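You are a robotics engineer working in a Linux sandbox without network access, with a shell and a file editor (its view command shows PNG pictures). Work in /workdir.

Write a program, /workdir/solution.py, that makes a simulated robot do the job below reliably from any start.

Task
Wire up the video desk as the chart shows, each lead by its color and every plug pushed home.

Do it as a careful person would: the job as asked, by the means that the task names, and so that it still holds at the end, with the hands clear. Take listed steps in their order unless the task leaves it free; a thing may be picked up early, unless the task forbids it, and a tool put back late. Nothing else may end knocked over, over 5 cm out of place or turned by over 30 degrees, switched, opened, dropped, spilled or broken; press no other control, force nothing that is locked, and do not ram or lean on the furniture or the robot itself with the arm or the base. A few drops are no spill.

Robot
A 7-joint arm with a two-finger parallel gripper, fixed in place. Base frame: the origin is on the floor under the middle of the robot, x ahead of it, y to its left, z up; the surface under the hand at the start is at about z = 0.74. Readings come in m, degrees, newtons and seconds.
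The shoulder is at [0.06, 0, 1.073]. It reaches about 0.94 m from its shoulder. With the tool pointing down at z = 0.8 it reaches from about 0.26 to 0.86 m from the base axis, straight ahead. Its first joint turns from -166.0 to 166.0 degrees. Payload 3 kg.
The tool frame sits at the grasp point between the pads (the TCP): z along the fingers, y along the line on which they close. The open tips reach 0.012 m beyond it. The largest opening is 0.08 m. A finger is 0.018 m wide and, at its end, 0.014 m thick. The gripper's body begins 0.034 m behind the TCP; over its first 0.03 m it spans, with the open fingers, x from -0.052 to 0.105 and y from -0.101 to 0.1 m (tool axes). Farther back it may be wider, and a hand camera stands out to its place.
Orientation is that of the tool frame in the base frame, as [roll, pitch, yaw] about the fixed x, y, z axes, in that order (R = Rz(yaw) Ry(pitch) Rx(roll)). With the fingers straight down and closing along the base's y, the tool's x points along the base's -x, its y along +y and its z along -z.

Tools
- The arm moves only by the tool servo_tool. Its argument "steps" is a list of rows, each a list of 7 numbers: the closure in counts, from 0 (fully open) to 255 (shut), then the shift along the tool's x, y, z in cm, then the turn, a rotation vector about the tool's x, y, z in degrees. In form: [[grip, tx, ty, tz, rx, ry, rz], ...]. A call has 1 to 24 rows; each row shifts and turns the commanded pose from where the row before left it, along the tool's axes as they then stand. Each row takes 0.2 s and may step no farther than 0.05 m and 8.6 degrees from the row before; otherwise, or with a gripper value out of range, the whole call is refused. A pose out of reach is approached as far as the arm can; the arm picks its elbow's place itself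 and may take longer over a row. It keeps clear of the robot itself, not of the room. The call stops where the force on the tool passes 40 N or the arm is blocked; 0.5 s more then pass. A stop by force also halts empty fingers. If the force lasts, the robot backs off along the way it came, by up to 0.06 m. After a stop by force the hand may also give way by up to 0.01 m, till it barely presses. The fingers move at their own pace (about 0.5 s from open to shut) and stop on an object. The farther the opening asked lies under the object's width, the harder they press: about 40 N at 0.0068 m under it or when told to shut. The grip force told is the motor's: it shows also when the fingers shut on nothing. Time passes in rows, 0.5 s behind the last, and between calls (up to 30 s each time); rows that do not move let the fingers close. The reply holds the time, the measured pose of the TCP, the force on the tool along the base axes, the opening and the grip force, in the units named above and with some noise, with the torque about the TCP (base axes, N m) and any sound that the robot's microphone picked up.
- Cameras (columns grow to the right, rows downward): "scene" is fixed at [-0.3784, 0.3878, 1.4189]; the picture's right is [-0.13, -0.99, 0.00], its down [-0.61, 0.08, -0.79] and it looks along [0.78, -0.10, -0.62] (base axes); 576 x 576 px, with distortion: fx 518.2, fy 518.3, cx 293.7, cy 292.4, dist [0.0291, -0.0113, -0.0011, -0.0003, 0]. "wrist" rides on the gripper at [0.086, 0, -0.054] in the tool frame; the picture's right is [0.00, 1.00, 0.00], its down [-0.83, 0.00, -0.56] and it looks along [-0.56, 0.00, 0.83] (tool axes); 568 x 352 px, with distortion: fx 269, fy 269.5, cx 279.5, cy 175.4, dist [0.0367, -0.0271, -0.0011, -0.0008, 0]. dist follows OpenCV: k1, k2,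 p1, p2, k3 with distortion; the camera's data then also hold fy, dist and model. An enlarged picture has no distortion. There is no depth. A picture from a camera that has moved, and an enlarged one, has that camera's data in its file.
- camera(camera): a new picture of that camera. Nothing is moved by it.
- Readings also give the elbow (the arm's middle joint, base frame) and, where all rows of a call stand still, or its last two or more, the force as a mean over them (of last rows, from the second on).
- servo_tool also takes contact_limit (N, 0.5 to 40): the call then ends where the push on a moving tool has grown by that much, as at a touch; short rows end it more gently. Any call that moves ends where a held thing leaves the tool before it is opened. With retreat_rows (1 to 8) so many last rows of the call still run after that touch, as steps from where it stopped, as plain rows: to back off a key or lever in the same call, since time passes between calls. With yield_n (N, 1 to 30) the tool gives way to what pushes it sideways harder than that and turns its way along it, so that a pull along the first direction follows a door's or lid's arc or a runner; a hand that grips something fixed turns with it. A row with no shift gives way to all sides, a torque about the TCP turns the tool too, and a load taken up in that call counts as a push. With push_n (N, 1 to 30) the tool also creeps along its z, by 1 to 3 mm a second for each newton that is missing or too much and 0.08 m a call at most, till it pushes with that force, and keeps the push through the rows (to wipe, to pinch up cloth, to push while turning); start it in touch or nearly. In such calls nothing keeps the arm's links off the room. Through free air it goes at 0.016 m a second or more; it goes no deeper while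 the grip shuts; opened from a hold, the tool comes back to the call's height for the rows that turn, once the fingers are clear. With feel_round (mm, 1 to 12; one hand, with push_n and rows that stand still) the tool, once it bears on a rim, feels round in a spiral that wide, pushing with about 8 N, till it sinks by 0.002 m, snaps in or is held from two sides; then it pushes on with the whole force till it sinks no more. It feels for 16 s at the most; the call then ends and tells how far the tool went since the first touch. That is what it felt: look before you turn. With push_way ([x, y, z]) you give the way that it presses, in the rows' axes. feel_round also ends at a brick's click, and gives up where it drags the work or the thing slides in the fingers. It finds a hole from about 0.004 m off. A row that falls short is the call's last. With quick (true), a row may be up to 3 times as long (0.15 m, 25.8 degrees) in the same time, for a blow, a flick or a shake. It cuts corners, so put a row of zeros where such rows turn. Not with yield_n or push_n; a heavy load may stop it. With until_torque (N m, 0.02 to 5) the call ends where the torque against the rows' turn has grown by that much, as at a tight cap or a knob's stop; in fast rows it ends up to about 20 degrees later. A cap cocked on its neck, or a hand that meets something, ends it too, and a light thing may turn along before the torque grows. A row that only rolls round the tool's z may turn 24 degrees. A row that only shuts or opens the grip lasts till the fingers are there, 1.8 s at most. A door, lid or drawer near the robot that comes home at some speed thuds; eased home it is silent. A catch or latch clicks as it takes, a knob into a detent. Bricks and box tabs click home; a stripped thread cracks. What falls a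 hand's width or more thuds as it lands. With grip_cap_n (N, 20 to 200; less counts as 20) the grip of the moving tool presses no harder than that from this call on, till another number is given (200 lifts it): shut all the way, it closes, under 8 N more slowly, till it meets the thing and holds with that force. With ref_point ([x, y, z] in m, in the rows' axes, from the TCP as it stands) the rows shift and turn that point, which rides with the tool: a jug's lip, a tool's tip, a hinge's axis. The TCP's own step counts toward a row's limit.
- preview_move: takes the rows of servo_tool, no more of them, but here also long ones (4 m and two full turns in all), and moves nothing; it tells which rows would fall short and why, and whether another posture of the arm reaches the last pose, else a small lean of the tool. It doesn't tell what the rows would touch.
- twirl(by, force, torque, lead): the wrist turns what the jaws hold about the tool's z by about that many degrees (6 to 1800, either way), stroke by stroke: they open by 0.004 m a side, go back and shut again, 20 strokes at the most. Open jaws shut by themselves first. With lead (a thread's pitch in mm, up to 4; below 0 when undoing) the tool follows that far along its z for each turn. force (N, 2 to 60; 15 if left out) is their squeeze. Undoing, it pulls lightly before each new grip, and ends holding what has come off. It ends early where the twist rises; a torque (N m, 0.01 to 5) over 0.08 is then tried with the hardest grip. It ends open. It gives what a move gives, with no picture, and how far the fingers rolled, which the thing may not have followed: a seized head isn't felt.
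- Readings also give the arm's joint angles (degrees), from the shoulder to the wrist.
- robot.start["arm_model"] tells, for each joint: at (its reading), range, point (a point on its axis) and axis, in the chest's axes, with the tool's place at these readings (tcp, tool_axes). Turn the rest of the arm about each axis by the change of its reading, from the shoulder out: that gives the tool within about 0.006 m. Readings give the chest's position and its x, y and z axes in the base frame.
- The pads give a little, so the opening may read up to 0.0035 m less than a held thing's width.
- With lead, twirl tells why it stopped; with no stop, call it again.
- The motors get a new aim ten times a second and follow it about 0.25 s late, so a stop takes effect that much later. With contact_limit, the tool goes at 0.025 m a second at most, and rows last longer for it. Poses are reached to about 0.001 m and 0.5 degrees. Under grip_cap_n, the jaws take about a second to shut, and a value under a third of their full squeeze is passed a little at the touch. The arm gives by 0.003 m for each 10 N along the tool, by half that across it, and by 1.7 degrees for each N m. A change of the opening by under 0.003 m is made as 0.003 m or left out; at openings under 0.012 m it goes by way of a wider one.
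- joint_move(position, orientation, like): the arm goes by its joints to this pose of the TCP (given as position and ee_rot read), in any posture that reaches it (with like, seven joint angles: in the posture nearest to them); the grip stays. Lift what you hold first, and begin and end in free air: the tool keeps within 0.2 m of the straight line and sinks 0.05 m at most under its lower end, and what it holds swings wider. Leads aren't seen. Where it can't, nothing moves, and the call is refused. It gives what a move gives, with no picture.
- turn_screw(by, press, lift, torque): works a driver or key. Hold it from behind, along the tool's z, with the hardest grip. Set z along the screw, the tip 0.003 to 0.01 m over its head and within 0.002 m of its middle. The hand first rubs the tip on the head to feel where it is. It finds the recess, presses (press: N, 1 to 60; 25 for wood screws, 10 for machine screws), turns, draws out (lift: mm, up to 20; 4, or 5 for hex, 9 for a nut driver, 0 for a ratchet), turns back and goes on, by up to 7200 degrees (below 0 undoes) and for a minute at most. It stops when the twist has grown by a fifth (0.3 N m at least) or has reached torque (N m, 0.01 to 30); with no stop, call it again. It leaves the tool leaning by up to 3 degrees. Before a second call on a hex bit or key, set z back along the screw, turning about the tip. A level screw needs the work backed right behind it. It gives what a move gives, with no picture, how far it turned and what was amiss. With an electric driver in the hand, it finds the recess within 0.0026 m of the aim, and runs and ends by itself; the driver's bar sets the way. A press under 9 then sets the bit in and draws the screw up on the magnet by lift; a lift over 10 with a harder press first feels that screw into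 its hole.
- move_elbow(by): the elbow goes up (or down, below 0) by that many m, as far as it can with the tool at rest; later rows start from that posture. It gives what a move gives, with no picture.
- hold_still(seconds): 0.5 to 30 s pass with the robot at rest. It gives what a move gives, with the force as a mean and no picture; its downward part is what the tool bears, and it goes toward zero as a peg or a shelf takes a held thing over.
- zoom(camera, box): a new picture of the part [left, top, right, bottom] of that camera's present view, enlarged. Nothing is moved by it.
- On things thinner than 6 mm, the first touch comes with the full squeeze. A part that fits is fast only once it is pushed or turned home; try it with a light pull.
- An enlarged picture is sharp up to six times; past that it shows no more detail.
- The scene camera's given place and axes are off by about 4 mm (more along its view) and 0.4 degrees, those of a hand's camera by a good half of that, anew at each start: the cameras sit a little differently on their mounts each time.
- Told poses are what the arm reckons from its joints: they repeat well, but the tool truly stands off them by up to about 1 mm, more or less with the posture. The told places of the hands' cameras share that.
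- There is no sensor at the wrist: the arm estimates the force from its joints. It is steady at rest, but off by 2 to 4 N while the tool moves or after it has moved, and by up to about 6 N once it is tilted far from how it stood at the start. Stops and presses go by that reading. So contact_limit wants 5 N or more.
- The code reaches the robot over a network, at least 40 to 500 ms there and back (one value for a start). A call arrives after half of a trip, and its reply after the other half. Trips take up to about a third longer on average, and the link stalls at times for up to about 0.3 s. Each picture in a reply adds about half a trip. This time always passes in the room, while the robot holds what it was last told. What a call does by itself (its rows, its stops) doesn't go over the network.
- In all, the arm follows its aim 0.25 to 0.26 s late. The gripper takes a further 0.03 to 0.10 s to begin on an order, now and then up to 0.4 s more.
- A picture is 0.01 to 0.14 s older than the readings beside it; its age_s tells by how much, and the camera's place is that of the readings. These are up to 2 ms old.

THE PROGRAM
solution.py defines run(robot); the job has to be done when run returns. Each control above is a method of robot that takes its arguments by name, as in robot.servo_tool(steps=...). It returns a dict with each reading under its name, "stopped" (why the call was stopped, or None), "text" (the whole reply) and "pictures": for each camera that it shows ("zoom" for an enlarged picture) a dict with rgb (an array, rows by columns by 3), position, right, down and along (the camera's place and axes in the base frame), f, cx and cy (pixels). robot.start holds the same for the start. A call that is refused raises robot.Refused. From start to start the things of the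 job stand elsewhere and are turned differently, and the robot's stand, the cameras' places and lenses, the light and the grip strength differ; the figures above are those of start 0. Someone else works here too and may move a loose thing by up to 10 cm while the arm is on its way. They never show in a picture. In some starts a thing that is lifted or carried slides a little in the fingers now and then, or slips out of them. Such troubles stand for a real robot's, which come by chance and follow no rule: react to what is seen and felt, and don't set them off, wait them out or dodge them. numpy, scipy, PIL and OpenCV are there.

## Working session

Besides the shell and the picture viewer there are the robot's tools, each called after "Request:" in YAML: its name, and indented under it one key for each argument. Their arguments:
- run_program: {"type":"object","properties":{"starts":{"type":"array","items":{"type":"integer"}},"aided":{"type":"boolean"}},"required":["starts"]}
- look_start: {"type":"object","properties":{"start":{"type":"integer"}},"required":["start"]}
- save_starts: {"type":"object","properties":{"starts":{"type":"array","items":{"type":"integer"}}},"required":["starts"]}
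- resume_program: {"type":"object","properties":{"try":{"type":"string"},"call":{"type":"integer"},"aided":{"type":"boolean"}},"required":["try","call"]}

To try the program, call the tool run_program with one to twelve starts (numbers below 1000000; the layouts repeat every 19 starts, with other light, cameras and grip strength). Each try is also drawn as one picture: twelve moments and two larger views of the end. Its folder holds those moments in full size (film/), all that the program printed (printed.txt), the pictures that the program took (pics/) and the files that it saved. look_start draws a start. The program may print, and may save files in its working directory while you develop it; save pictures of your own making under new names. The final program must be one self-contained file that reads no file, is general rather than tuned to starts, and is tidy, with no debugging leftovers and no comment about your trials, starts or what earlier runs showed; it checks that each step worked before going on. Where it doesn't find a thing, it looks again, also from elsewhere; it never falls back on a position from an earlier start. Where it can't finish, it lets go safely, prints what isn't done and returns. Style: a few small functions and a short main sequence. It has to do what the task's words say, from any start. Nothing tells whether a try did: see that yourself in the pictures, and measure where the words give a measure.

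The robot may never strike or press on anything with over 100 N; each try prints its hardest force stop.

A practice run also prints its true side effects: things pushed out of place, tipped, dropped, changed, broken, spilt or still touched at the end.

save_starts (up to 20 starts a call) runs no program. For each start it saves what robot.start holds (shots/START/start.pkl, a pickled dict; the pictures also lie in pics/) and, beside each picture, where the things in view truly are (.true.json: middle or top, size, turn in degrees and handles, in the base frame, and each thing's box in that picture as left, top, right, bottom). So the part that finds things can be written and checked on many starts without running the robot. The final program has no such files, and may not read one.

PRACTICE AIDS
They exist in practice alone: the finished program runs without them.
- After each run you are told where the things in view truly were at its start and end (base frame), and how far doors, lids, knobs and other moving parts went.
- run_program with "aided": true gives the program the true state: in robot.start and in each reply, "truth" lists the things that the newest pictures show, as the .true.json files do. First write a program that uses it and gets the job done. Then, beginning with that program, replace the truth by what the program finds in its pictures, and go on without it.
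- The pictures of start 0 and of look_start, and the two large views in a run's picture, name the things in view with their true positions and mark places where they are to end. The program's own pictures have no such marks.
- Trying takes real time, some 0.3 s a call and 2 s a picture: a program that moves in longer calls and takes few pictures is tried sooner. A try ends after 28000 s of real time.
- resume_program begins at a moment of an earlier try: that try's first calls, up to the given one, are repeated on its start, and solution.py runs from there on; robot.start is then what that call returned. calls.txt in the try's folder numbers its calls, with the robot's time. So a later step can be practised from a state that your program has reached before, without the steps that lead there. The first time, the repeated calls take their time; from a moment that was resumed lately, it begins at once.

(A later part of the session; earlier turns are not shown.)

```bash
cd /workdir; ls; ls runs; wc -l src/*; cat src/a_base.py
```

```text
build.sh
cam.py
devtools.py
lib.py
mkres.py
mont.py
pics
runs
shots
solution.py
src
start0
summ.py
tmp
002_start9
003_start9
004_start9
005_start9
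006_start9
007_start14
007_start15
007_start4
008_start0
009_start0
010_start0
011_start0
011_start5
012_start5
  217 src/a_base.py
  138 src/b_row.py
  230 src/c_plugs.py
  149 src/d_plan.py
   27 src/dev.py
  199 src/e_work.py
  960 total
"""Wires up the video desk: finds the row of devices, then plugs in both ends of each lead.

Lengths are in metres and angles in degrees. Places are in the desk frame: its origin is on the
table under the middle of the switcher's front, x runs into the devices, y to the left, z up.
A plug's frame is in the middle of its body, with x towards its tip.
"""
from collections import namedtuple
from itertools import product

import cv2
import numpy as np
from scipy.optimize import least_squares
from scipy.spatial.transform import Rotation

Kind = namedtuple("Kind", "name width height nose")
JACK = Kind("jack", 0.0147, 0.0147, 0.030)
VIDEO = Kind("video", 0.021, 0.015, 0.009)
BODY, BOOT, CORD = 0.035, 0.009, 0.36  # lengths of a plug's body, of the black sleeve behind it, of a cord

Socket = namedtuple("Socket", "name y kind colour")
CHART = [
    Socket("mic preamp OUT", 0.345, JACK, "red"), Socket("switcher MIC", 0.115, JACK, "red"),
    Socket("receiver CAM A", 0.259, VIDEO, "yellow"), Socket("switcher IN 1", 0.069, VIDEO, "yellow"),
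    Socket("receiver CAM B", 0.211, VIDEO, "green"), Socket("switcher IN 2", 0.023, VIDEO, "green"),
    Socket("switcher OUT", -0.023, VIDEO, "blue"), Socket("monitor IN", -0.220, VIDEO, "blue"),
    Socket("switcher L", -0.069, JACK, "white"), Socket("sound deck L", -0.311, JACK, "white"),
    Socket("switcher R", -0.115, JACK, "orange"), Socket("sound deck R", -0.359, JACK, "orange"),
]
SOCKET_Z = 0.036
LYING_Z = 0.0075  # height of the axis of a plug on the table

Device = namedtuple("Device", "paint y width depth height")
DEVICES = [
    Device("maroon", 0.345, 0.08, 0.09, 0.070), Device("green", 0.235, 0.11, 0.09, 0.070),
    Device("black", 0.0, 0.30, 0.12, 0.075), Device("grey", -0.220, 0.09, 0.09, 0.070),
    Device("navy", -0.335, 0.11, 0.09, 0.070),
]
TABLE_Z = 0.74
CAMERA_POSE = np.array([[0, -0.827, -0.562, 0.086], [1, 0, 0, 0],  # the wrist camera in the tool frame
                        [0, -0.562, 0.827, -0.054], [0, 0, 0, 1]])


class Trouble(Exception):
    """A step did not work out."""


# ---------------------------------------------------------------- geometry

def frame(place=(0, 0, 0), yaw=0.0, pitch=0.0, roll=0.0):
    pose = np.eye(4)
    pose[:3, :3] = Rotation.from_euler("xyz", [roll, pitch, yaw], degrees=True).as_matrix()
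    pose[:3, 3] = place
    return pose


def nudge(step):
    """The frame for a shift (first three numbers) and a rotation vector (last three)."""
    pose = frame(step[:3])
    pose[:3, :3] = Rotation.from_rotvec(step[3:], degrees=True).as_matrix()
    return pose


def apply(pose, points):
    return np.asarray(points, float) @ pose[:3, :3].T + pose[:3, 3]


def inv(pose):
    return np.linalg.inv(pose)


def angles(pose):
    """Roll, pitch and yaw of a frame."""
    return Rotation.from_matrix(pose[:3, :3]).as_euler("xyz", degrees=True)


def box_corners(xs, ys, zs):
    return np.array(list(product(xs, ys, zs)), float)


def hand_at(place, yaw=0.0, tilt=0.0):
    """The tool pointing down, its camera looking along yaw, its fingers tilted that way."""
    return frame(place, yaw, 180 - tilt)


def hand_looking_at(target, distance, yaw=0.0, tilt=0.0):
    return hand_at(target, yaw, tilt) @ frame(-apply(CAMERA_POSE, [0, 0, distance]))


class View:
    """A picture and the pose of its camera."""

    def __init__(self, picture, joints=None):
        self.told = frame(picture["position"])
        self.told[:3, :3] = Rotation.from_matrix(
            np.column_stack([picture[axis] for axis in ("right", "down", "along")])).as_matrix()
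        self.pose, self.joints = self.told, joints
        self.rgb = np.ascontiguousarray(picture["rgb"])
        self.focal = np.array([picture["f"], picture.get("fy", picture["f"])])
        self.centre = np.array([picture["cx"], picture["cy"]])
        self.radial = picture.get("dist", (0.0, 0.0))[:2]
        self.fingers = []  # convex solids that hide a part of the picture

    def project(self, points):
        seen = apply(inv(self.pose), points)
        flat = seen[..., :2] / np.maximum(seen[..., 2:], 1e-4)
        r2 = np.minimum((flat ** 2).sum(-1, keepdims=True), 2.0)
        return flat * (1 + self.radial[0] * r2 + self.radial[1] * r2 ** 2) * self.focal + self.centre

    def scale(self, point):
        """Pixels per metre at that point."""
        return self.focal[0] / apply(inv(self.pose), point)[2]

    def sample(self, points, image=None):
        """Values of the picture, or of an image of its size, at a grid of points in space."""
        pixels = self.project(points).astype(np.float32)
        return cv2.remap(self.rgb if image is None else image, pixels, None, cv2.INTER_LINEAR)


# ---------------------------------------------------------------- the arm

class Arm:
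    """The robot, moved and read in the desk frame."""

    def __init__(self, robot):
        self.robot, self.reading, self.model = robot, robot.start, robot.start["arm_model"]
        self.chest = frame(robot.start["chest position"])
        self.desk = frame([0, 0, TABLE_Z])  # in the base frame
        self.mount = np.eye(4)  # how the wrist camera sits off its told pose
        self.offsets = np.zeros(7)  # how the joints stand off their readings
        self.closure = 0.0
        self.sounds = []

    def warp(self, joints):
        """Takes what the arm reckons at these joint readings, in the base frame, to the desk frame."""
        told = true = self.chest
        for turn, offset, point, axis in zip(np.subtract(joints, self.model["at"]), self.offsets,
                                             np.array(self.model["point"]), np.array(self.model["axis"])):
            told, true = (chain @ nudge([*point, *axis * angle]) @ nudge([*-point, 0, 0, 0])
                          for chain, angle in ((told, turn), (true, turn + offset)))
        return inv(self.desk) @ true @ inv(told)

    @property
    def pose(self):
        return self.warp(self.reading["joint angles"]) @ frame(self.reading["position"], *self.reading["ee_rot"][::-1])

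    def place(self, view):
        """Sets the pose of a wrist view's camera."""
        view.pose = self.warp(view.joints) @ view.told @ self.mount
        return view

    def reaches(self, hand):
        """Whether the pose is well within the arm's length and the wrist's turn."""
        pose = self.desk @ hand
        wrist = apply(pose, [0, 0, -0.207]) - apply(self.chest, self.model["point"][1])
        along = wrist @ pose[:3, 2]
        across = np.linalg.norm(wrist - along * pose[:3, 2])
        turn = angles(frame(yaw=np.degrees(np.arctan2(wrist[1], wrist[0]))).T @ pose @ hand_at([0, 0, 0]))[2]
        return np.hypot(across - 0.088, along) < 0.705 and -105 < turn < 150

    def rows(self, steps, **limits):
        """Runs tool steps; tells whether they all ran."""
        for first in range(0, len(steps), 24):
            rows = [[self.closure, *map(float, step)] for step in steps[first:first + 24]]
            self.reading = self.robot.servo_tool(steps=rows, **limits)
            self.sounds += [line for line in self.reading["text"].splitlines() if line.startswith("heard")]
            if self.reading["stopped"]:
                return False
        return True

    def line(self, goal, stride=0.035, **limits):
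        """Goes straight to the pose; tells whether nothing stopped it."""
        now = self.pose
        shift = goal[:3, 3] - now[:3, 3]
        turn = Rotation.from_matrix(now[:3, :3].T @ goal[:3, :3]).as_rotvec(degrees=True)
        count = int(max(np.linalg.norm(shift) / stride, np.linalg.norm(turn) / 7)) + 1
        steps = [[*(100 * shift / count) @ (now @ nudge([0, 0, 0, *turn * i / count]))[:3, :3], *turn / count]
                 for i in range(count)]
        return self.rows(steps + [np.zeros(6)], **limits)

    def go(self, goal, within=0.004, **options):
        """Goes to the pose through free air, correcting till it is that near."""
        for _ in range(3):
            if not self.line(goal, **options):
                raise Trouble("the arm was stopped: " + self.reading["stopped"])
            miss = np.linalg.norm(self.pose[:3, 3] - goal[:3, 3])
            if miss < within:
                return
        if miss > 0.004:
            raise Trouble("the arm does not get there")

    def open(self, width):
        self.closure = 255 * (1 - width / 0.08)
        self.rows([np.zeros(6)])

    def look(self, points=None):
        """A wrist picture, enlarged to the given points if there are any."""
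        if points is None:
            picture = self.robot.camera(camera="wrist")["pictures"]["wrist"]
        else:
            whole = View(self.robot.start["pictures"]["wrist"])
            whole.pose = self.pose @ CAMERA_POSE
            pixels, size = whole.project(points), np.array(whole.rgb.shape[1::-1])
            span = size * np.clip(np.max(np.ptp(pixels, axis=0) / size), 1 / 6, 1)
            corner = np.clip((pixels.min(0) + pixels.max(0) - span) / 2, 0, size - span)
            box = [int(edge) for edge in (*corner, *(corner + span))]
            picture = self.robot.zoom(camera="wrist", box=box)["pictures"]["zoom"]
        view, gap = self.place(View(picture, self.reading["joint angles"])), self.reading["opening"] / 2
        view.fingers = [apply(self.pose, box_corners((-0.011, 0.011), (side * (gap - 0.002), side * (gap + 0.03)),
                                                     (-0.03, 0.015))) for side in (-1, 1)]
        return view

    def look_from_scene(self):
        view = View(self.robot.camera(camera="scene")["pictures"]["scene"])
        view.pose = inv(self.desk) @ view.told
        return view
```

```bash
cd /workdir; cat src/b_row.py src/c_plugs.py
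```

```text
# ---------------------------------------------------------------- finding the devices

def paints(rgb):
    """Masks of the devices' paints and of the wooden table."""
    level = np.log(cv2.GaussianBlur(rgb, (0, 0), 1).astype(np.float32) + 8)
    red, blue = level[..., 0] - level[..., 1], level[..., 2] - level[..., 1]
    light = np.exp(level.max(-1))
    plain = (abs(red) < 0.3) & (abs(blue) < 0.25)
    return {"maroon": (red > 0.65) & (blue > -0.1), "green": (red < -0.1) & (blue < -0.1),
            "navy": (blue > 0.25) & (red < 0.05), "black": plain & (light < 80),
            "grey": plain & (light > 40) & (light < 150),
            "wood": (red > 0.15) & (red < 0.65) & (blue < -0.2) & (light > 55)}


def row_marks():
    """Points on and beside the devices, by the paint that shows there."""
    marks = {"wood": [(0.01, side * 0.405, 0) for side in (-1, 1)]}
    for device in DEVICES:
        ys = device.y + np.linspace(-1, 1, 3) * (device.width / 2 - 0.008)
        marks[device.paint] = [(x, y, z) for y in ys for x, z in (
            (0, 0.008), (0.005, device.height), (device.depth - 0.03, device.height))]
        marks["wood"] += [(-0.01, y, 0) for y in ys]
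    return marks


def row_likeness(views, poses):
    """For each pose (x, y, yaw) of the row, the share of its marks that the views bear out."""
    cos, sin = np.cos(np.radians(poses[:, 2:])), np.sin(np.radians(poses[:, 2:]))
    score = np.zeros(len(poses))
    for view in views:
        masks = paints(view.rgb)
        for paint, points in row_marks().items():
            x, y, z = np.array(points).T
            mask = cv2.GaussianBlur(masks[paint].astype(np.float32), (0, 0), 1.5)
            spots = np.stack([poses[:, :1] + cos * x - sin * y, poses[:, 1:2] + sin * x + cos * y,
                              z + 0 * cos], -1)
            seen = [view.sample(part, mask) for part in np.array_split(spots, len(spots) // 30000 + 1)]
            score += np.vstack(seen).mean(1) * (0.1 if paint in ("black", "grey") else 0.2)
    return score / len(views)


def fit_row(views, poses):
    """The likeliest pose of the row near any of the given ones, and its likeness."""
    around = np.array(list(product((-1, 0, 1), repeat=3))) * [0.01, 0.01, 1.5]
    for scale in (1, 1, 0.5, 0.5, 0.25, 0.25):
        best = poses[np.argsort(-row_likeness(views, poses))[:30]]
        poses = np.unique((best[:, None] + scale * around).reshape(-1, 3), axis=0)
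    score = row_likeness(views, poses)
    x, y, yaw = poses[score.argmax()]
    return frame([x, y, 0], yaw), score.max()


def find_row(arm):
    """Sets the desk frame to about a centimetre, from the scene picture and then from the front."""
    reach, bearing, skew = np.array(list(product(
        np.arange(0.45, 0.95, 0.025), np.arange(-150, 150, 2.0), np.arange(-40, 41, 4.0)))).T
    anywhere = np.column_stack([reach * np.cos(np.radians(bearing)), reach * np.sin(np.radians(bearing)),
                                bearing + skew])
    nearby = np.array(list(product(np.arange(-0.12, 0.13, 0.015), np.arange(-0.12, 0.13, 0.015),
                                   np.arange(-15, 16, 2.5))))
    for swing in (0, 35, -70, 70):
        arm.desk = frame([0, 0, TABLE_Z])
        if swing:
            arm.go(frame(yaw=swing) @ arm.pose)
        arm.desk = arm.desk @ fit_row([arm.look_from_scene()], anywhere)[0]
        arm.go(hand_at([-0.25, 0, 0.30], tilt=5))
        pose, likeness = fit_row([arm.look()], nearby)
        if likeness > 0.6:
            arm.desk = arm.desk @ pose
            return
    raise Trouble("the devices were not found")


FACE_STEP = 0.00025  # size of a pixel in a straightened picture of the devices' fronts


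def rim_pattern(kind):
    """The bright rim round a socket's mouth, as in a straightened picture."""
    y, z = np.meshgrid(np.arange(-42, 43) * FACE_STEP, np.arange(-26, 27) * FACE_STEP)
    off = np.hypot(y, z) - 0.0041 if kind is JACK else np.maximum(abs(y) - 0.00795, abs(z) - 0.00315)
    return np.exp(-(off / 0.0006) ** 2).astype(np.float32)


def find_rim(view, socket, slack):
    """Where the socket's mouth shows on the devices' front plane, if it does."""
    pattern = rim_pattern(socket.kind)
    rows, columns = (np.arange(-(n // 2) - int(slack / FACE_STEP), n // 2 + int(slack / FACE_STEP) + 1)
                     for n in pattern.shape)
    y, z = np.meshgrid(socket.y + columns * FACE_STEP, SOCKET_Z + rows * FACE_STEP)
    face = view.sample(np.dstack([0 * y, y, z])).min(-1).astype(np.float32)
    lines = cv2.morphologyEx(face, cv2.MORPH_TOPHAT, np.ones((9, 9)))
    _, likeness, _, (column, row) = cv2.minMaxLoc(cv2.matchTemplate(lines, pattern, cv2.TM_CCOEFF_NORMED))
    spot = row + pattern.shape[0] // 2, column + pattern.shape[1] // 2
    return np.array([0, y[spot], z[spot]]) if likeness > 0.6 else None


def calibrate(arm, views, slack):
    """Corrects the desk frame, the camera's mount and the joints' zeros so that the sockets show where they belong.

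    Gives the sockets that then do.
    """
    sights = [(view, socket, find_rim(view, socket, slack)) for view in views for socket in CHART]
    sights = [(view, socket, view.project(spot)) for view, socket, spot in sights if spot is not None]
    if len(sights) < len(CHART):
        return set()
    start = frame([*arm.desk[:2, 3], TABLE_Z], angles(arm.desk)[2])

    def misses(q):
        arm.desk, arm.mount, arm.offsets = start @ frame(q[:3], q[3]), nudge(q[4:10]), q[10:]
        for view in views:
            arm.place(view)
        return np.array([(view.project([0, socket.y, SOCKET_Z]) - pixel) / view.scale([0, socket.y, SOCKET_Z])
                         for view, socket, pixel in sights])

    spread, q = np.array([0.05, 0.05, 0.0003, 10] + [0.003] * 3 + [0.25] * 3 + [0.15] * 7), np.zeros(17)
    for within in (0.01, 0.001):
        q = least_squares(lambda q: np.append(np.arctan(misses(q) / within) * within / 0.0002, q / spread),
                          q, x_scale=spread, max_nfev=20).x
    miss = np.hypot(*misses(q).T)
    debug("calib", len(sights), np.round(q * ([1000] * 3 + [1] + [1000] * 3 + [1] * 10), 2), np.round(np.percentile(miss * 1000, [50, 90, 100]), 2))
    return {socket for (_, socket, _), off in zip(sights, miss) if off < 0.001}


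def survey(arm):
    """Finds the row, then measures its sockets from several sides."""
    for _ in range(3):
        find_row(arm)
        views = []
        for y, side in ((0.28, 1), (0.07, -1), (-0.08, 1), (-0.29, -1)):
            for distance, yaw, tilt in ((0.25, 28 * side, 0), (0.19, 0, 12), (0.22, -28 * side, 25)):
                arm.go(hand_looking_at([0, y, SOCKET_Z], distance, yaw, tilt))
                views.append(arm.look([[0, y + way * 0.11, SOCKET_Z] for way in (-1, 1)]))
        calibrate(arm, views, 0.018)
        if len(calibrate(arm, views, 0.004)) >= len(CHART) - 1:
            return
    raise Trouble("the sockets were not found")


# ---------------------------------------------------------------- finding the plugs

# For each colour, the range of its hue and the strength from which it counts, seen from the wood's tint.
HUES = {"red": (-8, 38, 0.35), "orange": (-77, -28, 0.22), "yellow": (-125, -79, 0.27),
        "green": (-185, -145, 0.40), "blue": (108, 152, 0.62)}
WHITE = -0.245 + 0.27j
KINDS = {socket.colour: socket.kind for socket in CHART}
MAP_STEP = 0.001  # size of a pixel in a map of the table


def ramp(value, low, high):
    return np.clip((value - low) / (high - low), 0, 1)


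def tints(rgb):
    """Each pixel's red and blue over its green, on a log scale, as a complex number."""
    level = np.log(cv2.GaussianBlur(rgb, (0, 0), 0.8).astype(np.float32) + 10)
    return level[..., 0] - level[..., 1] + 1j * (level[..., 2] - level[..., 1])


class Palette:
    """Tells the colours apart, by their difference from the table's under the present light."""

    def __init__(self, view):
        table = view.sample(table_grid((-0.25, -0.03), (-0.25, 0.25)))
        tint = tints(table)[table.min(-1) > 0]
        self.wood = np.median(tint.real) + 1j * np.median(tint.imag)

    def mask(self, rgb, colour):
        """How surely each pixel is of that colour, "black", or "other" than the table."""
        tint, light = tints(rgb) - self.wood, rgb.mean(-1) / np.median(rgb.mean(-1))
        if colour == "other":
            sure = ramp(abs(tint), 0.14, 0.22)
        elif colour == "black":
            sure = ramp(light, 0.75, 0.5) * ramp(abs(tint - WHITE), 0.3, 0.2)
        elif colour == "white":
            sure = ramp(light, 0.75, 1.05) * ramp(abs(tint - WHITE), 0.27, 0.15)
        else:
            low, high, strength = HUES[colour]
            off = abs(np.angle(tint * np.exp(-0.5j * np.radians(low + high)), deg=True)) - (high - low) / 2
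            sure = ramp(abs(tint), 0.7 * strength, 1.3 * strength) * ramp(off, 3, -3)
        return sure.astype(np.float32)


def table_grid(xs, ys):
    x, y = np.meshgrid(np.arange(*xs, MAP_STEP), np.arange(*ys, MAP_STEP))
    return np.dstack([x, y, LYING_Z + 0 * x])


def body_shape(kind):
    """Points that span a plug's body."""
    if kind is JACK:
        rings = ((-BODY / 2, 0.0063), (0.0004 - BODY / 2, 0.0071), (0.0012 - BODY / 2, 0.0074), (BODY / 2, 0.0073))
        return np.array([(x, radius * np.cos(turn), radius * np.sin(turn))
                         for x, radius in rings for turn in np.linspace(0, 2 * np.pi, 24, endpoint=False)])
    ways = np.array([way for way in product((-2, -1, 0, 1, 2), repeat=3) if max(map(abs, way)) == 2], float)
    corners = np.array(list(product((-1, 1), repeat=3))) * (np.array([BODY, kind.width, kind.height]) / 2 - 0.0023)
    ways *= 0.0023 / np.linalg.norm(ways, axis=1, keepdims=True)
    return np.vstack([corner + ways[(ways * corner >= 0).all(1)] for corner in corners])


PIN = np.array([(BODY / 2 + x, radius * np.cos(turn), radius * np.sin(turn))
                for x, radius in ((0, 0.0031), (0.0275, 0.0031), (0.03, 0.0015))
                for turn in np.linspace(0, 2 * np.pi, 16, endpoint=False)])
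TAIL = box_corners((-BODY / 2, -BODY / 2 - BOOT - 0.004), (-0.004, 0.004), (-0.004, 0.004))


def seated(socket):
    """The frame of a plug that is home in the socket."""
    return frame([-BODY / 2, socket.y, SOCKET_Z])


def covered(view, solids):
    """The pixels that lie within any of these convex solids."""
    image = np.zeros(view.rgb.shape[:2], np.uint8)
    for points in solids:
        cv2.fillConvexPoly(image, cv2.convexHull(np.clip(view.project(points), -9999, 9999).astype(np.int32)), 1)
    return image


class Map:
    """A stretch of the table as seen from above."""

    def __init__(self, views, palette, xs, ys, done):
        self.grid = table_grid(xs, ys)
        solids = [box_corners((-0.002, 0.1), (d.y - d.width / 2 - 0.002, d.y + d.width / 2 + 0.002), (0, d.height))
                  for d in DEVICES]
        solids += [apply(seated(socket), 1.2 * body_shape(socket.kind)) for socket in done]
        nearest = np.full(self.grid.shape[:2], np.inf)
        self.layers = {name: np.zeros(nearest.shape, np.float32) for name in (*KINDS, "black", "other")}
        for view in views:
            distance = np.linalg.norm(self.grid - view.pose[:3, 3], axis=-1)
            better = (view.sample(self.grid, 1 - covered(view, solids + view.fingers)) > 0) & (distance < nearest)
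            nearest[better] = distance[better]
            for name, layer in self.layers.items():
                layer[better] = view.sample(self.grid, palette.mask(view.rgb, name))[better]

    def at(self, layer, points):
        pixels = ((np.asarray(points)[..., :2] - self.grid[0, 0, :2]) / MAP_STEP).astype(np.float32)
        return cv2.remap(layer, pixels.reshape(1, -1, 2), None, cv2.INTER_LINEAR).reshape(pixels.shape[:-1])

    def litter(self, plug, colour):
        """A layer of everything but this plug and the start of its cord."""
        kind = KINDS[colour]
        x, y, _ = np.moveaxis(apply(inv(plug), self.grid), -1, 0)
        foreign = np.max([self.layers[other] for other in KINDS if other != colour], axis=0) * (1 - self.layers[colour])
        body = (abs(x) < BODY / 2 + 0.003) & (abs(y) < kind.width / 2 + 0.003)
        tail = (x < 0) & (x > -0.11) & (abs(y) < 0.002 - 0.25 * x)
        layer = np.where(body | tail, cv2.morphologyEx(foreign, cv2.MORPH_OPEN, np.ones((3, 3))), self.layers["other"])
        layer[(x > BODY / 2) & (x < BODY / 2 + kind.nose + 0.004) & (abs(y) < kind.width / 2)] = 0
        return layer

    def plugs(self, colour):
        """Frames of the loose plugs of that colour, the clearest first."""
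        kind, own = KINDS[colour], self.layers[colour]
        bulk = cv2.GaussianBlur(own, (0, 0), 0.006 / MAP_STEP)
        found = []
        for _ in range(4):
            spot = np.unravel_index(bulk.argmax(), bulk.shape)
            if bulk[spot] < 0.42:
                break
            poses = [frame(self.grid[spot], yaw) @ frame([dx, dy, 0]) for yaw in range(0, 360, 8)
                     for dx in np.arange(-0.012, 0.013, 0.003) for dy in (-0.002, 0, 0.002)]
            filled, score = self.plug_likeness(np.array(poses), colour)
            best = score.argmax()
            if filled[best] > 0.6:
                found.append((score[best], poses[best]))
            local = apply(inv(poses[best]), self.grid)
            bulk[(abs(local[..., 0]) < BODY / 2 + 0.008) & (abs(local[..., 1]) < kind.width / 2 + 0.004)] = 0
        return [pose for _, pose in sorted(found, key=lambda item: -item[0])[:2]]

    def plug_likeness(self, poses, colour):
        """For each pose, how well the colour fills a body there, and how like a plug the place is in all."""
        kind, half = KINDS[colour], BODY / 2

        def share(name, xs, ys):
            patch = np.array(list(product(np.linspace(*xs, 7), np.linspace(*ys, 4))))
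            spots = patch @ poses[:, :2, :2].transpose(0, 2, 1) + poses[:, None, :2, 3]
            return np.concatenate([self.at(self.layers[name], part).mean(1) for part in np.array_split(spots, 4)])

        side = kind.width / 2
        filled = share(colour, (0.002 - half, half - 0.002), (0.002 - side, side - 0.002))
        beside = sum(share(colour, (-half, half), (way * (side + 0.002), way * (side + 0.006))) for way in (-1, 1))
        sleeve = share("black", (-half - 0.008, -half - 0.002), (-0.0015, 0.0015))
        cord = share(colour, (-half - 0.020, -half - 0.011), (-0.002, 0.002))
        ahead = share(colour, (half + 0.003, half + 0.018), (-0.002, 0.002))
        nose = share("black", (half + 0.002, half + kind.nose), (-0.002, 0.002) if kind is JACK else (-0.006, 0.006))
        return filled, filled - 0.5 * beside + 0.2 * sleeve + 0.3 * cord - 0.3 * ahead + 0.1 * nose


def outline(view, pose, shape, others, spacing=0.0012):
    """Points along the shape's outline in the view, but for those over the other shapes; and the outward ways."""
    pixels = view.project(apply(pose, shape))
    hull = cv2.convexHull(pixels.astype(np.float32), returnPoints=False)[:, 0]
    hull = np.append(hull, hull[0])
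    sides = np.diff(pixels[hull], axis=0)
    lengths = np.linalg.norm(sides, axis=1) + 1e-9
    ends = np.cumsum(lengths)
    along = np.arange(0, ends[-1], spacing * view.scale(pose[:3, 3]))
    side = np.searchsorted(ends, along)
    rest = ((ends[side] - along) / lengths[side])[:, None]
    points = rest * shape[hull[side]] + (1 - rest) * shape[hull[side + 1]]
    free = view.sample(apply(pose, points)[None], covered(view, [apply(pose, other) for other in others]))[0] == 0
    return points[free], ((sides / lengths[:, None])[side, ::-1] * [1, -1])[free]


def find_edges(view, mask, spots, ways, reach):
    """Looks across an outline for the end of the mask; gives the pixels found and how clear each is."""
    scale = view.scale(spots[0])
    depth = max(3, int(2 * 0.0006 * scale))
    offsets = np.arange(-int(2 * reach * scale) - depth, int(2 * reach * scale) + depth + 1) / 2
    across = (view.project(spots)[:, None] + offsets[:, None] * ways[:, None]).astype(np.float32)
    kernel = np.sign(np.arange(depth, -depth - 1, -1, dtype=np.float32))[None] / depth
    drop = cv2.filter2D(cv2.remap(mask, across, None, cv2.INTER_LINEAR), -1, kernel)
    shades = cv2.remap(cv2.GaussianBlur(view.rgb, (0, 0), 1).astype(np.float32), across, None, cv2.INTER_LINEAR)
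    change = np.linalg.norm(cv2.filter2D(np.sqrt(shades), -1, kernel), axis=-1)
    near = cv2.dilate(drop, np.ones((1, depth + 1)))
    best = (np.maximum(near, 0) * change)[:, depth:-depth].argmax(1) + depth
    rows = np.arange(len(best))
    return across[rows, best], ramp(near[rows, best], 0.15, 0.5)


def fit_outline(view, mask, outline_at, guess, spread):
    """The frame near the guess whose outline lies on the mask's edges; its outline points, and which of them do."""
    step, spread, scale = np.zeros(6), np.array(spread), view.scale(guess[:3, 3])
    for reach in (0.006, 0.004, 0.003, 0.002, 0.0012):
        points, ways = outline_at(guess @ nudge(step))
        found, clear = find_edges(view, mask, apply(guess @ nudge(step), points), ways, reach)

        def misses(step):
            return ((view.project(apply(guess @ nudge(step), points)) - found) * ways).sum(1) / scale

        step = least_squares(lambda step: np.append(clear * np.arctan(misses(step) / (reach / 4)), step / spread),
                             step, x_scale=spread, max_nfev=15).x
    return guess @ nudge(step), points, clear * (abs(misses(step)) < 0.0005)


def fit_free(view, palette, colour, guess, spread):
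    """The frame of a plug that is not held, and the share of its outline that shows."""
    body = body_shape(KINDS[colour])
    pose, _, good = fit_outline(view, palette.mask(view.rgb, colour), lambda pose: outline(view, pose, body, [TAIL]),
                                guess, spread)
    return pose, good.mean()


def fit_held(view, palette, colour, guess):
    """The frame of the plug between the fingers, from the outline of its two ends; None if these don't show."""
    kind, body = KINDS[colour], body_shape(KINDS[colour])
    mask = np.maximum(palette.mask(view.rgb, colour), palette.mask(view.rgb, "other") * (1 - covered(view, view.fingers)))

    def ends(pose):
        parts = [outline(view, pose, body, [TAIL, PIN * [1, 1.3, 1]] if kind is JACK else [TAIL], 0.0006)]
        parts += [outline(view, pose, PIN, [1.1 * body], 0.0006)] if kind is JACK else []
        points, ways = map(np.vstack, zip(*parts))
        keep = (points[:, 0] < 0.003 - BODY / 2) | (points[:, 0] > BODY / 2 - 0.003) & (abs(points[:, 1]) < kind.width / 2 - 0.0025)
        return points[keep], ways[keep]

    fits = []
    for pitch, back in product((0, -7, 7), (0, -0.005, 0.005)):
        pose, points, good = fit_outline(view, mask, ends, guess @ frame([back, 0, 0], pitch=pitch),
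                                         [0.004, 0.001, 0.003, 0.3, 8, 0.3])
        front = points[:, 0] > 0
        fits.append((min(good[front].sum() / max(front.sum(), 8), good[~front].mean()), pose))
        if fits[-1][0] > 0.8:
            break
    share, pose = max(fits, key=lambda fit: fit[0])
    debug("  share", round(share, 2), len(fits))
    return pose if share > 0.55 else None
```

```bash
cd /workdir; cat src/d_plan.py src/e_work.py src/dev.py
```

```text
# ---------------------------------------------------------------- planning a grasp

# hold: the plug in the tool frame, once gripped; aside: where the hand draws it to, if it is not to be plugged in
Grasp = namedtuple("Grasp", "cost hand opening hold aside")


def hand_points(opening):
    """Points that fill the hand, in the tool frame."""
    boxes = [((-0.021, 0.021), (-0.102, 0.102), (-0.055, -0.034)), ((-0.028, 0.028), (-0.102, 0.102), (-0.1, -0.055)),
             ((-0.052, -0.028), (-0.04, 0.04), (-0.08, -0.042)), ((0.075, 0.11), (-0.022, 0.022), (-0.08, -0.046))]
    boxes += [((-0.009, 0.009), (side * opening / 2, side * (opening / 2 + 0.016)), (-0.034, 0.012)) for side in (-1, 1)]
    return np.vstack([np.stack(np.meshgrid(*(np.linspace(*ends, int(np.ptp(ends) / step) + 2)
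                                             for ends, step in zip(box, (0.007, 0.014, 0.007)))), -1).reshape(-1, 3)
                      for box in boxes])


def has_room(arm, hand, opening, done):
    """Whether the hand can stand there, clear of the devices, the chart and the plugs that are in."""
    boxes = [((0, d.y - d.width / 2, 0), (d.depth, d.y + d.width / 2, d.height)) for d in DEVICES]
    boxes += [((0.06, -0.27, 0), (0.09, -0.17, 0.13)), ((0.12, -0.5, 0), (0.3, 0.5, 0.5))]
    boxes += [((-BODY - BOOT, s.y - s.kind.width / 2, SOCKET_Z - 0.0075), (0, s.y + s.kind.width / 2, SOCKET_Z + 0.0075))
              for s in done]
    if not arm.reaches(hand):
        return False
    points = apply(hand, hand_points(opening))
    return all(np.maximum(low - points, points - high).max(1).min() > 0.002 for low, high in np.array(boxes))


def docking(arm, socket, hold, done):
    """The hand's pose with the held plug home, rolled about a jack's pin if it has to be; or None."""
    for roll in (0, 6, -6, 12, -12, 18, -18, 24, -24) if socket.kind is JACK else (0,):
        hand = seated(socket) @ frame(roll=roll) @ inv(hold)
        if has_room(arm, hand, socket.kind.width + 0.008, done):
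            return hand
    return None


def pinch(along, tilt):
    """The hand in a lying plug's frame, its fingertips just over the table at that point of the axis."""
    depth = LYING_Z - (0.0015 if along > -BODY / 2 else 0.0005)
    back = 0.012 + 0.009 * np.tan(np.radians(tilt)) - depth / np.cos(np.radians(tilt))
    return hand_at([along, 0, 0], 0, tilt) @ frame([0, 0, -back])


def crowding(table, litter, place, opening, length=0.024):
    """The cost of what lies under open fingers at that place; what lies between them counts most."""
    x, y = np.meshgrid(np.linspace(-0.5, 0.5, 13) * length, np.linspace(-1, 1, 33) * (opening / 2 + 0.016))
    weight = np.where(abs(y) < opening / 2 + 0.003, 60, 20)
    return (weight * table.at(litter, apply(place, np.dstack([x, y, 0 * x])))).mean()


def grasps(arm, table, litter, plug, kind, alongs, turns, done):
    """The grasps for which there is room, the cheapest first."""
    options = []
    for along, turn, slack in product(alongs, turns, (0.012, 0.007)):
        skew = abs((turn + 90) % 180 - 90)
        opening = (kind.width if along > -BODY / 2 - 0.012 else 0.008) + slack + 0.0005 * skew
        cost = crowding(table, litter, plug @ frame([along, 0, 0], turn), opening)
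        cost += 40 * abs(along + 0.002) + 0.03 * skew + 0.003 * abs(turn) + 80 * (0.012 - slack)
        best = 14 if along > -BODY / 2 else 6
        options += [(cost + 0.04 * abs(tilt - best), along, turn, tilt, opening) for tilt in (6, 10, 14, 18, 22)]
    for cost, along, turn, tilt, opening in sorted(options):
        hand = plug @ frame([along, 0, 0], turn) @ frame([-along, 0, 0]) @ pinch(along, tilt)
        if has_room(arm, hand, opening, done):
            yield Grasp(cost, hand, opening, inv(pinch(along, tilt)) if abs(turn) < 90 else inv(hand) @ plug, None)


def plan_insertion(arm, table, plug, socket, done):
    """A grasp of the plug's body that catches nothing else and suits the socket; or None."""
    litter = table.litter(plug, socket.colour)
    for grasp in grasps(arm, table, litter, plug, socket.kind, (0.003, -0.002, -0.006, -0.010, -0.013),
                        (0, 10, -10, 20, -20), done):
        if grasp.cost > 2.5:
            break
        if docking(arm, socket, grasp.hold, done) is not None:
            return grasp
    return None


def plan_shift(arm, table, plug, socket, done):
    """A grasp of the plug or its cord, with a clear place nearby to draw it to; or None."""
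    litter = table.litter(plug, socket.colour)
    grasp = next(grasps(arm, table, litter, plug, socket.kind, (0.008, -0.002, -0.012, -0.030, -0.040, -0.050),
                        (0, 15, -15, 30, -30, 180, 160, -160), done), None)
    if grasp is None:
        return None
    heading, places = angles(plug)[2], []
    anchors = [apply(seated(other), [-0.03, 0, 0]) for other in done if other.colour == socket.colour]
    for x, y, turn in product(np.arange(-0.08, 0.09, 0.02), np.arange(-0.08, 0.09, 0.02), {0, np.clip(-heading, -90, 90)}):
        goal = frame(plug[:3, 3] + [x, y, 0], heading + turn)
        hand = goal @ inv(plug) @ grasp.hand
        if np.hypot(x, y) < 0.025 or not -0.24 < goal[0, 3] < -0.085 or min(hand[0, 3], goal[0, 3]) < -0.28:
            continue
        if any(np.linalg.norm(apply(goal, [-0.03, 0, 0]) - anchor) > 0.8 * CORD for anchor in anchors):
            continue
        halfway = frame((hand[:3, 3] + grasp.hand[:3, 3]) / 2, heading + turn / 2)
        cost = crowding(table, litter, goal @ frame([0.008, 0, 0]), socket.kind.width + 0.02, 0.06)
        cost += 0.3 * crowding(table, litter, halfway, 0.01) + 10 * np.hypot(x, y) + 0.008 * abs(heading + turn)
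        places.append((cost, hand))
    for cost, hand in sorted(places, key=lambda place: place[0]):
        if has_room(arm, hand, grasp.opening, done):
            return grasp._replace(cost=3 + 0.3 * (grasp.cost + cost), aside=hand)
    return None


def plan_grasp(arm, table, plug, socket, done, failures):
    """Takes the plug to its socket if it can; shifts it if not, and after every second failure."""
    flat = frame([*plug[:2, 3], LYING_Z], angles(plug)[2])
    plans = (plan_shift, plan_insertion) if failures[socket] % 3 == 2 else (plan_insertion, plan_shift)
    return next(filter(None, (plan(arm, table, flat, socket, done) for plan in plans)), None)


def cord_between(first, second):
    """Roughly how a cord lies between two plugs."""
    t = np.linspace(0, 1, 50)[:, None]
    for sweep in np.arange(0.04, 0.3, 0.01):
        a, b, d, c = (apply(plug, [-BODY / 2 - BOOT - back, 0, 0]) for plug in (first, second) for back in (0, sweep))
        cord = ((1 - t) ** 3 * a + 3 * t * (1 - t) * ((1 - t) * b + t * c) + t ** 3 * d)[:, :2]
        if np.linalg.norm(np.diff(cord, axis=0), axis=1).sum() > CORD:
            break
    return cord


def choose(arm, table, done, failures):
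    """The socket to serve next and its plug: one that is easy to take, and whose cord will cover no loose plug."""
    loose = []
    for colour in KINDS:
        sockets = [socket for socket in CHART if socket.colour == colour and socket not in done]
        plugs = sorted(table.plugs(colour)[:len(sockets)], key=lambda plug: -plug[1, 3])
        if len(plugs) < len(sockets):
            sockets = [min(sockets, key=lambda socket: abs(socket.y - plug[1, 3])) for plug in plugs]
        loose += zip(sockets, plugs)
    moves = []
    for socket, plug in loose:
        grasp = plan_grasp(arm, table, plug, socket, done, failures)
        if grasp is None:
            debug("  option", socket.name, np.round(plug[:2, 3], 3), round(angles(plug)[2]), None)
            continue
        cost = grasp.cost + 0.7 * failures[socket] - 6 * plug[0, 3] + 3 * abs(socket.y - plug[1, 3])
        for other, mate in [(other, seated(other)) for other in done] + loose:
            if other.colour == socket.colour and other != socket:
                cord = cord_between(seated(socket), mate)
                gaps = [np.linalg.norm(cord - pose[:2, 3], axis=1).min() for own, pose in loose if own.colour != socket.colour]
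                cost += 3 * np.exp(-(np.array(gaps) / 0.025) ** 2).sum() * (grasp.aside is None) - 1.5 * (other in done)
        debug("  option", socket.name, np.round(plug[:2, 3], 3), round(angles(plug)[2]), round(grasp.cost, 2), grasp.aside is not None, round(cost, 2))
        moves.append((cost, socket, plug))
    return min(moves, key=lambda move: move[0])[1:] if moves else None


# ---------------------------------------------------------------- handling a plug

TRAVEL_Z, CARRY_Z = 0.11, 0.068
SNAG = 9  # a carried lead that pulls back with this many newtons is caught on something


def raised(hand, z):
    return frame([0, 0, z - hand[2, 3]]) @ hand


def overview(arm):
    """Pictures of the whole table in front of the devices."""
    arm.open(0.08)
    views = []
    for y in (-0.3, 0, 0.3)[::-1 if arm.pose[1, 3] > 0 else 1]:
        arm.go(hand_at([-0.16, y, 0.22], tilt=-15))
        views.append(arm.look(box_corners((-0.33, 0), (y - 0.17, y + 0.17), [0])))
    return views


def look_closely(arm, palette, plug, colour, done):
    """A map round the plug and the plug's frame, from as straight above as the arm can look."""
    x, y = plug[:2, 3]
    stands = (hand_looking_at([min(x, -0.06), y, 0], 0.23, 0, tilt) for tilt in (-22, -12, -2, 8, 18))
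    arm.go(next((hand for hand in stands if has_room(arm, hand, 0.08, done)), hand_at([-0.16, y, 0.22])))
    view = arm.look(box_corners((x - 0.1, x + 0.08), (y - 0.12, y + 0.12), [0]))
    table = Map([view], palette, (x - 0.14, x + 0.14), (y - 0.14, y + 0.14), done)
    near = [pose for pose in table.plugs(colour) if np.linalg.norm(pose[:3, 3] - plug[:3, 3]) < 0.025]
    if not near:
        raise Trouble("the plug is no longer there")
    plug, share = fit_free(view, palette, colour, near[0], [0.005, 0.005, 0.0002, 0.3, 0.3, 10])
    debug("hover", np.round(plug[:3, 3], 4), np.round(angles(plug), 1), round(share, 2))
    return table, plug


def holds(arm, kind):
    return arm.closure == 255 and abs(arm.reading["opening"] + 0.001 - kind.width) < 0.002


def grip(arm, grasp):
    """Comes down on the grasp and shuts the fingers."""
    arm.open(grasp.opening)
    arm.go(raised(grasp.hand, max(TRAVEL_Z, arm.pose[2, 3] - 0.03)))
    arm.go(raised(grasp.hand, grasp.hand[2, 3] + 0.03), within=0.001)
    if not arm.line(grasp.hand, stride=0.005, contact_limit=8) and arm.pose[2, 3] > grasp.hand[2, 3] + 0.003:
        raise Trouble("the fingers met something")
    arm.open(0)
    debug("closed", arm.reading["opening"], arm.reading["contact_force"], np.round(arm.pose[:3, 3] - grasp.hand[:3, 3], 4))
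    if arm.reading["opening"] < 0.001:
        raise Trouble("the fingers shut on nothing")


def lift(arm, grasp):
    """Draws the gripped plug back from under whatever lies on its nose, and raises it."""
    back = grasp.hand @ grasp.hold @ frame([-0.015, 0, 0.005]) @ inv(grasp.hold)
    arm.go(back, contact_limit=SNAG)
    arm.go(raised(back, CARRY_Z), contact_limit=SNAG)
    return back


def measure_hold(arm, palette, socket, hold):
    """The plug's frame in the tool frame, seen with the table behind it."""
    for aside in (0, 0.02, -0.02):
        arm.go(hand_at([-0.115, socket.y + aside, CARRY_Z], tilt=-12), contact_limit=SNAG)
        if not holds(arm, socket.kind):
            raise Trouble("the plug is not rightly in the fingers")
        view = arm.look(apply(arm.pose @ hold, box_corners((-0.025, 0.05), (-0.022, 0.022), (-0.016, 0.02))))
        plug = fit_held(view, palette, socket.colour, arm.pose @ hold)
        if plug is not None:
            seen = inv(hold) @ inv(arm.pose) @ plug
            debug("hold", np.round(seen[:3, 3] * 1000, 1), np.round(angles(seen), 1), arm.reading["opening"])
            return hold @ frame(seen[:3, 3] * [1, 0, 1], pitch=angles(seen)[1])
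    raise Trouble("the plug is not seen in the fingers")


def press(arm, gap):
    """Pushes the held plug on by the gap, then ever harder; tells whether it snapped home."""
    step = [*(0.2 * arm.pose[0, :3]), 0, 0, 0]
    arm.sounds.clear()
    for count in (int(gap / 0.002) + 2, 2, 2, 1, 1, 1, 1):
        ran = arm.rows([step] * count + [np.zeros(6)])
        debug("press", np.round(arm.pose[:3, 3], 4), np.round(arm.desk[:3, :3].T @ arm.reading["contact_force"], 1), arm.sounds, ran)
        if any("snap" in sound for sound in arm.sounds):
            return True
        if not ran:
            break
    return False


def insert(arm, kind, dock):
    """Feeds the plug in and presses it home, or else draws it back; tells which."""
    def short_of(gap):
        return frame([-gap, 0, 0]) @ dock

    arm.go(short_of(kind.nose + 0.005), within=0.0005, contact_limit=SNAG)
    arm.line(short_of(kind.nose - 0.012 if kind is JACK else -0.002), stride=0.002, contact_limit=8 if kind is JACK else 20)
    gap = dock[0, 3] - arm.pose[0, 3]
    debug("probe", np.round(arm.pose[:3, 3] - dock[:3, 3], 4), bool(arm.reading["stopped"]), arm.sounds)
    if any("snap" in sound for sound in arm.sounds) or (kind is VIDEO or gap < kind.nose - 0.006) and press(arm, gap):
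        return True
    arm.go(short_of(kind.nose + 0.015), stride=0.005)
    return False


def plug_in(arm, palette, socket, grasp, done):
    """Takes the gripped plug to the socket, looking at it anew after each miss; lays it back if it won't go in."""
    if not holds(arm, socket.kind):
        raise Trouble("the fingers did not close on the plug alone")
    hold, rest = grasp.hold, lift(arm, grasp)
    try:
        for higher in (0, 0, 0.002, -0.002):
            hold = measure_hold(arm, palette, socket, hold)
            dock = docking(arm, socket, hold, done)
            if dock is None:
                raise Trouble("the plug sits badly in the fingers")
            arm.sounds.clear()
            if insert(arm, socket.kind, frame([0, 0, higher]) @ dock):
                return
        raise Trouble("the plug does not go in")
    except Trouble:
        if arm.reading["opening"] > 0.001:
            arm.line(raised(arm.pose, CARRY_Z), contact_limit=2 * SNAG)
            arm.line(raised(rest, CARRY_Z), contact_limit=2 * SNAG)
            arm.line(raised(arm.pose, grasp.hand[2, 3]), stride=0.005, contact_limit=7)
        raise


def let_go(arm):
    """Opens the fingers a little and lifts the hand clear."""
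    arm.open(min(arm.reading["opening"] + 0.01, 0.08))
    arm.line(raised(arm.pose, max(arm.pose[2, 3], TRAVEL_Z)))


def serve(arm, palette, socket, plug, done, failures):
    """Plugs the plug into the socket, or draws it to where that can be done."""
    table, plug = look_closely(arm, palette, plug, socket.colour, done)
    grasp = plan_grasp(arm, table, plug, socket, done, failures)
    if grasp is None:
        raise Trouble("the plug cannot be taken as it lies")
    debug("grasp", round(grasp.cost, 2), np.round((inv(plug) @ grasp.hand)[:3, 3], 3), np.round(angles(inv(plug) @ grasp.hand)), round(grasp.opening, 3),
          grasp.aside is not None and (np.round(grasp.aside[:2, 3] - grasp.hand[:2, 3], 3), round(angles(grasp.aside @ inv(grasp.hand))[2])))
    grip(arm, grasp)
    if grasp.aside is None:
        plug_in(arm, palette, socket, grasp, done)
        done.append(socket)
    else:
        arm.go(frame([0, 0, 0.003]) @ arm.pose)
        arm.go(frame([0, 0, 0.003]) @ grasp.aside, contact_limit=SNAG)
        failures[socket] += 1


# ---------------------------------------------------------------- the job

def check_seats(views, palette, done):
    """Strikes the sockets whose plugs have come out off the list."""
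    for socket in list(done):
        view = min(views, key=lambda view: abs(view.pose[1, 3] - socket.y))
        plug, share = fit_free(view, palette, socket.colour, seated(socket), [0.01, 0.001, 0.0002, 0.3, 0.3, 0.3])
        debug("  seat", socket.name, np.round((plug - seated(socket))[:3, 3] * 1000, 1), round(share, 2))
        top = apply(seated(socket), np.dstack(np.meshgrid(np.linspace(-0.015, 0, 8), np.linspace(-0.004, 0.004, 3), 0.005)))
        if view.sample(top, palette.mask(view.rgb, socket.colour)).mean() < 0.4:
            debug("OUT", socket.name)
            done.remove(socket)


def wire_up(arm, done):
    """Plugs in one plug after another, adding their sockets to done."""
    failures = dict.fromkeys(CHART, 0)
    for _ in range(26):
        views = overview(arm)
        palette = Palette(views[1])
        check_seats(views, palette, done)
        if len(done) == len(CHART):
            debug("MOVE end")
            return
        move = choose(arm, Map(views, palette, (-0.34, 0), (-0.52, 0.52), done), done, failures)
        if move is None:
            debug("MOVE none")
            raise Trouble("no plug can be taken")
        debug("MOVE", move[0].name)
        try:
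            serve(arm, palette, *move, done, failures)
        except Trouble as trouble:
            debug("TROUBLE", str(trouble)[:90])
            failures[move[0]] += 1
        let_go(arm)


def run(robot):
    arm, done = Arm(robot), []
    try:
        survey(arm)
        debug("desk", *arm.desk[:3, 3], angles(arm.desk)[2], *arm.mount[:3, 3], *Rotation.from_matrix(arm.mount[:3, :3]).as_rotvec(degrees=True), *arm.offsets)
        wire_up(arm, done)
    except Trouble as trouble:
        print(trouble)
        let_go(arm)
    missing = [socket.name for socket in CHART if socket not in done]
    print("Not plugged in: " + ", ".join(missing) if missing else "All plugs are home.")


# ---- development wrapper
import pickle as _pk, time as _tm
_LOG = []
_TXT = open("debug.txt", "w")
_ST = {"n": 0, "t": 0}
def debug(*a):
    print(f"[{_ST['n']} {_ST['t']}]", *a, file=_TXT, flush=True)
class _Spy:
    def __init__(s, robot):
        s._r = robot; s.start = robot.start; s.Refused = robot.Refused
        _LOG.append(("start", {}, {k: v for k, v in robot.start.items() if k != "pictures"}))
    def __getattr__(s, name):
        def call(**kw):
            r = getattr(s._r, name)(**kw)
            _ST["n"] += 1; _ST["t"] = r.get("t", _ST["t"])
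            _LOG.append((name, kw, {k: v for k, v in r.items() if k != "pictures"}, {k: {a: b for a, b in p.items() if a != "rgb"} for k, p in r.get("pictures", {}).items()}))
            return r
        return call
_run = run
def run(robot):
    np.set_printoptions(suppress=True, linewidth=200)
    try:
        _run(_Spy(robot))
    finally:
        _pk.dump(_LOG, open("log.pkl", "wb"))
```

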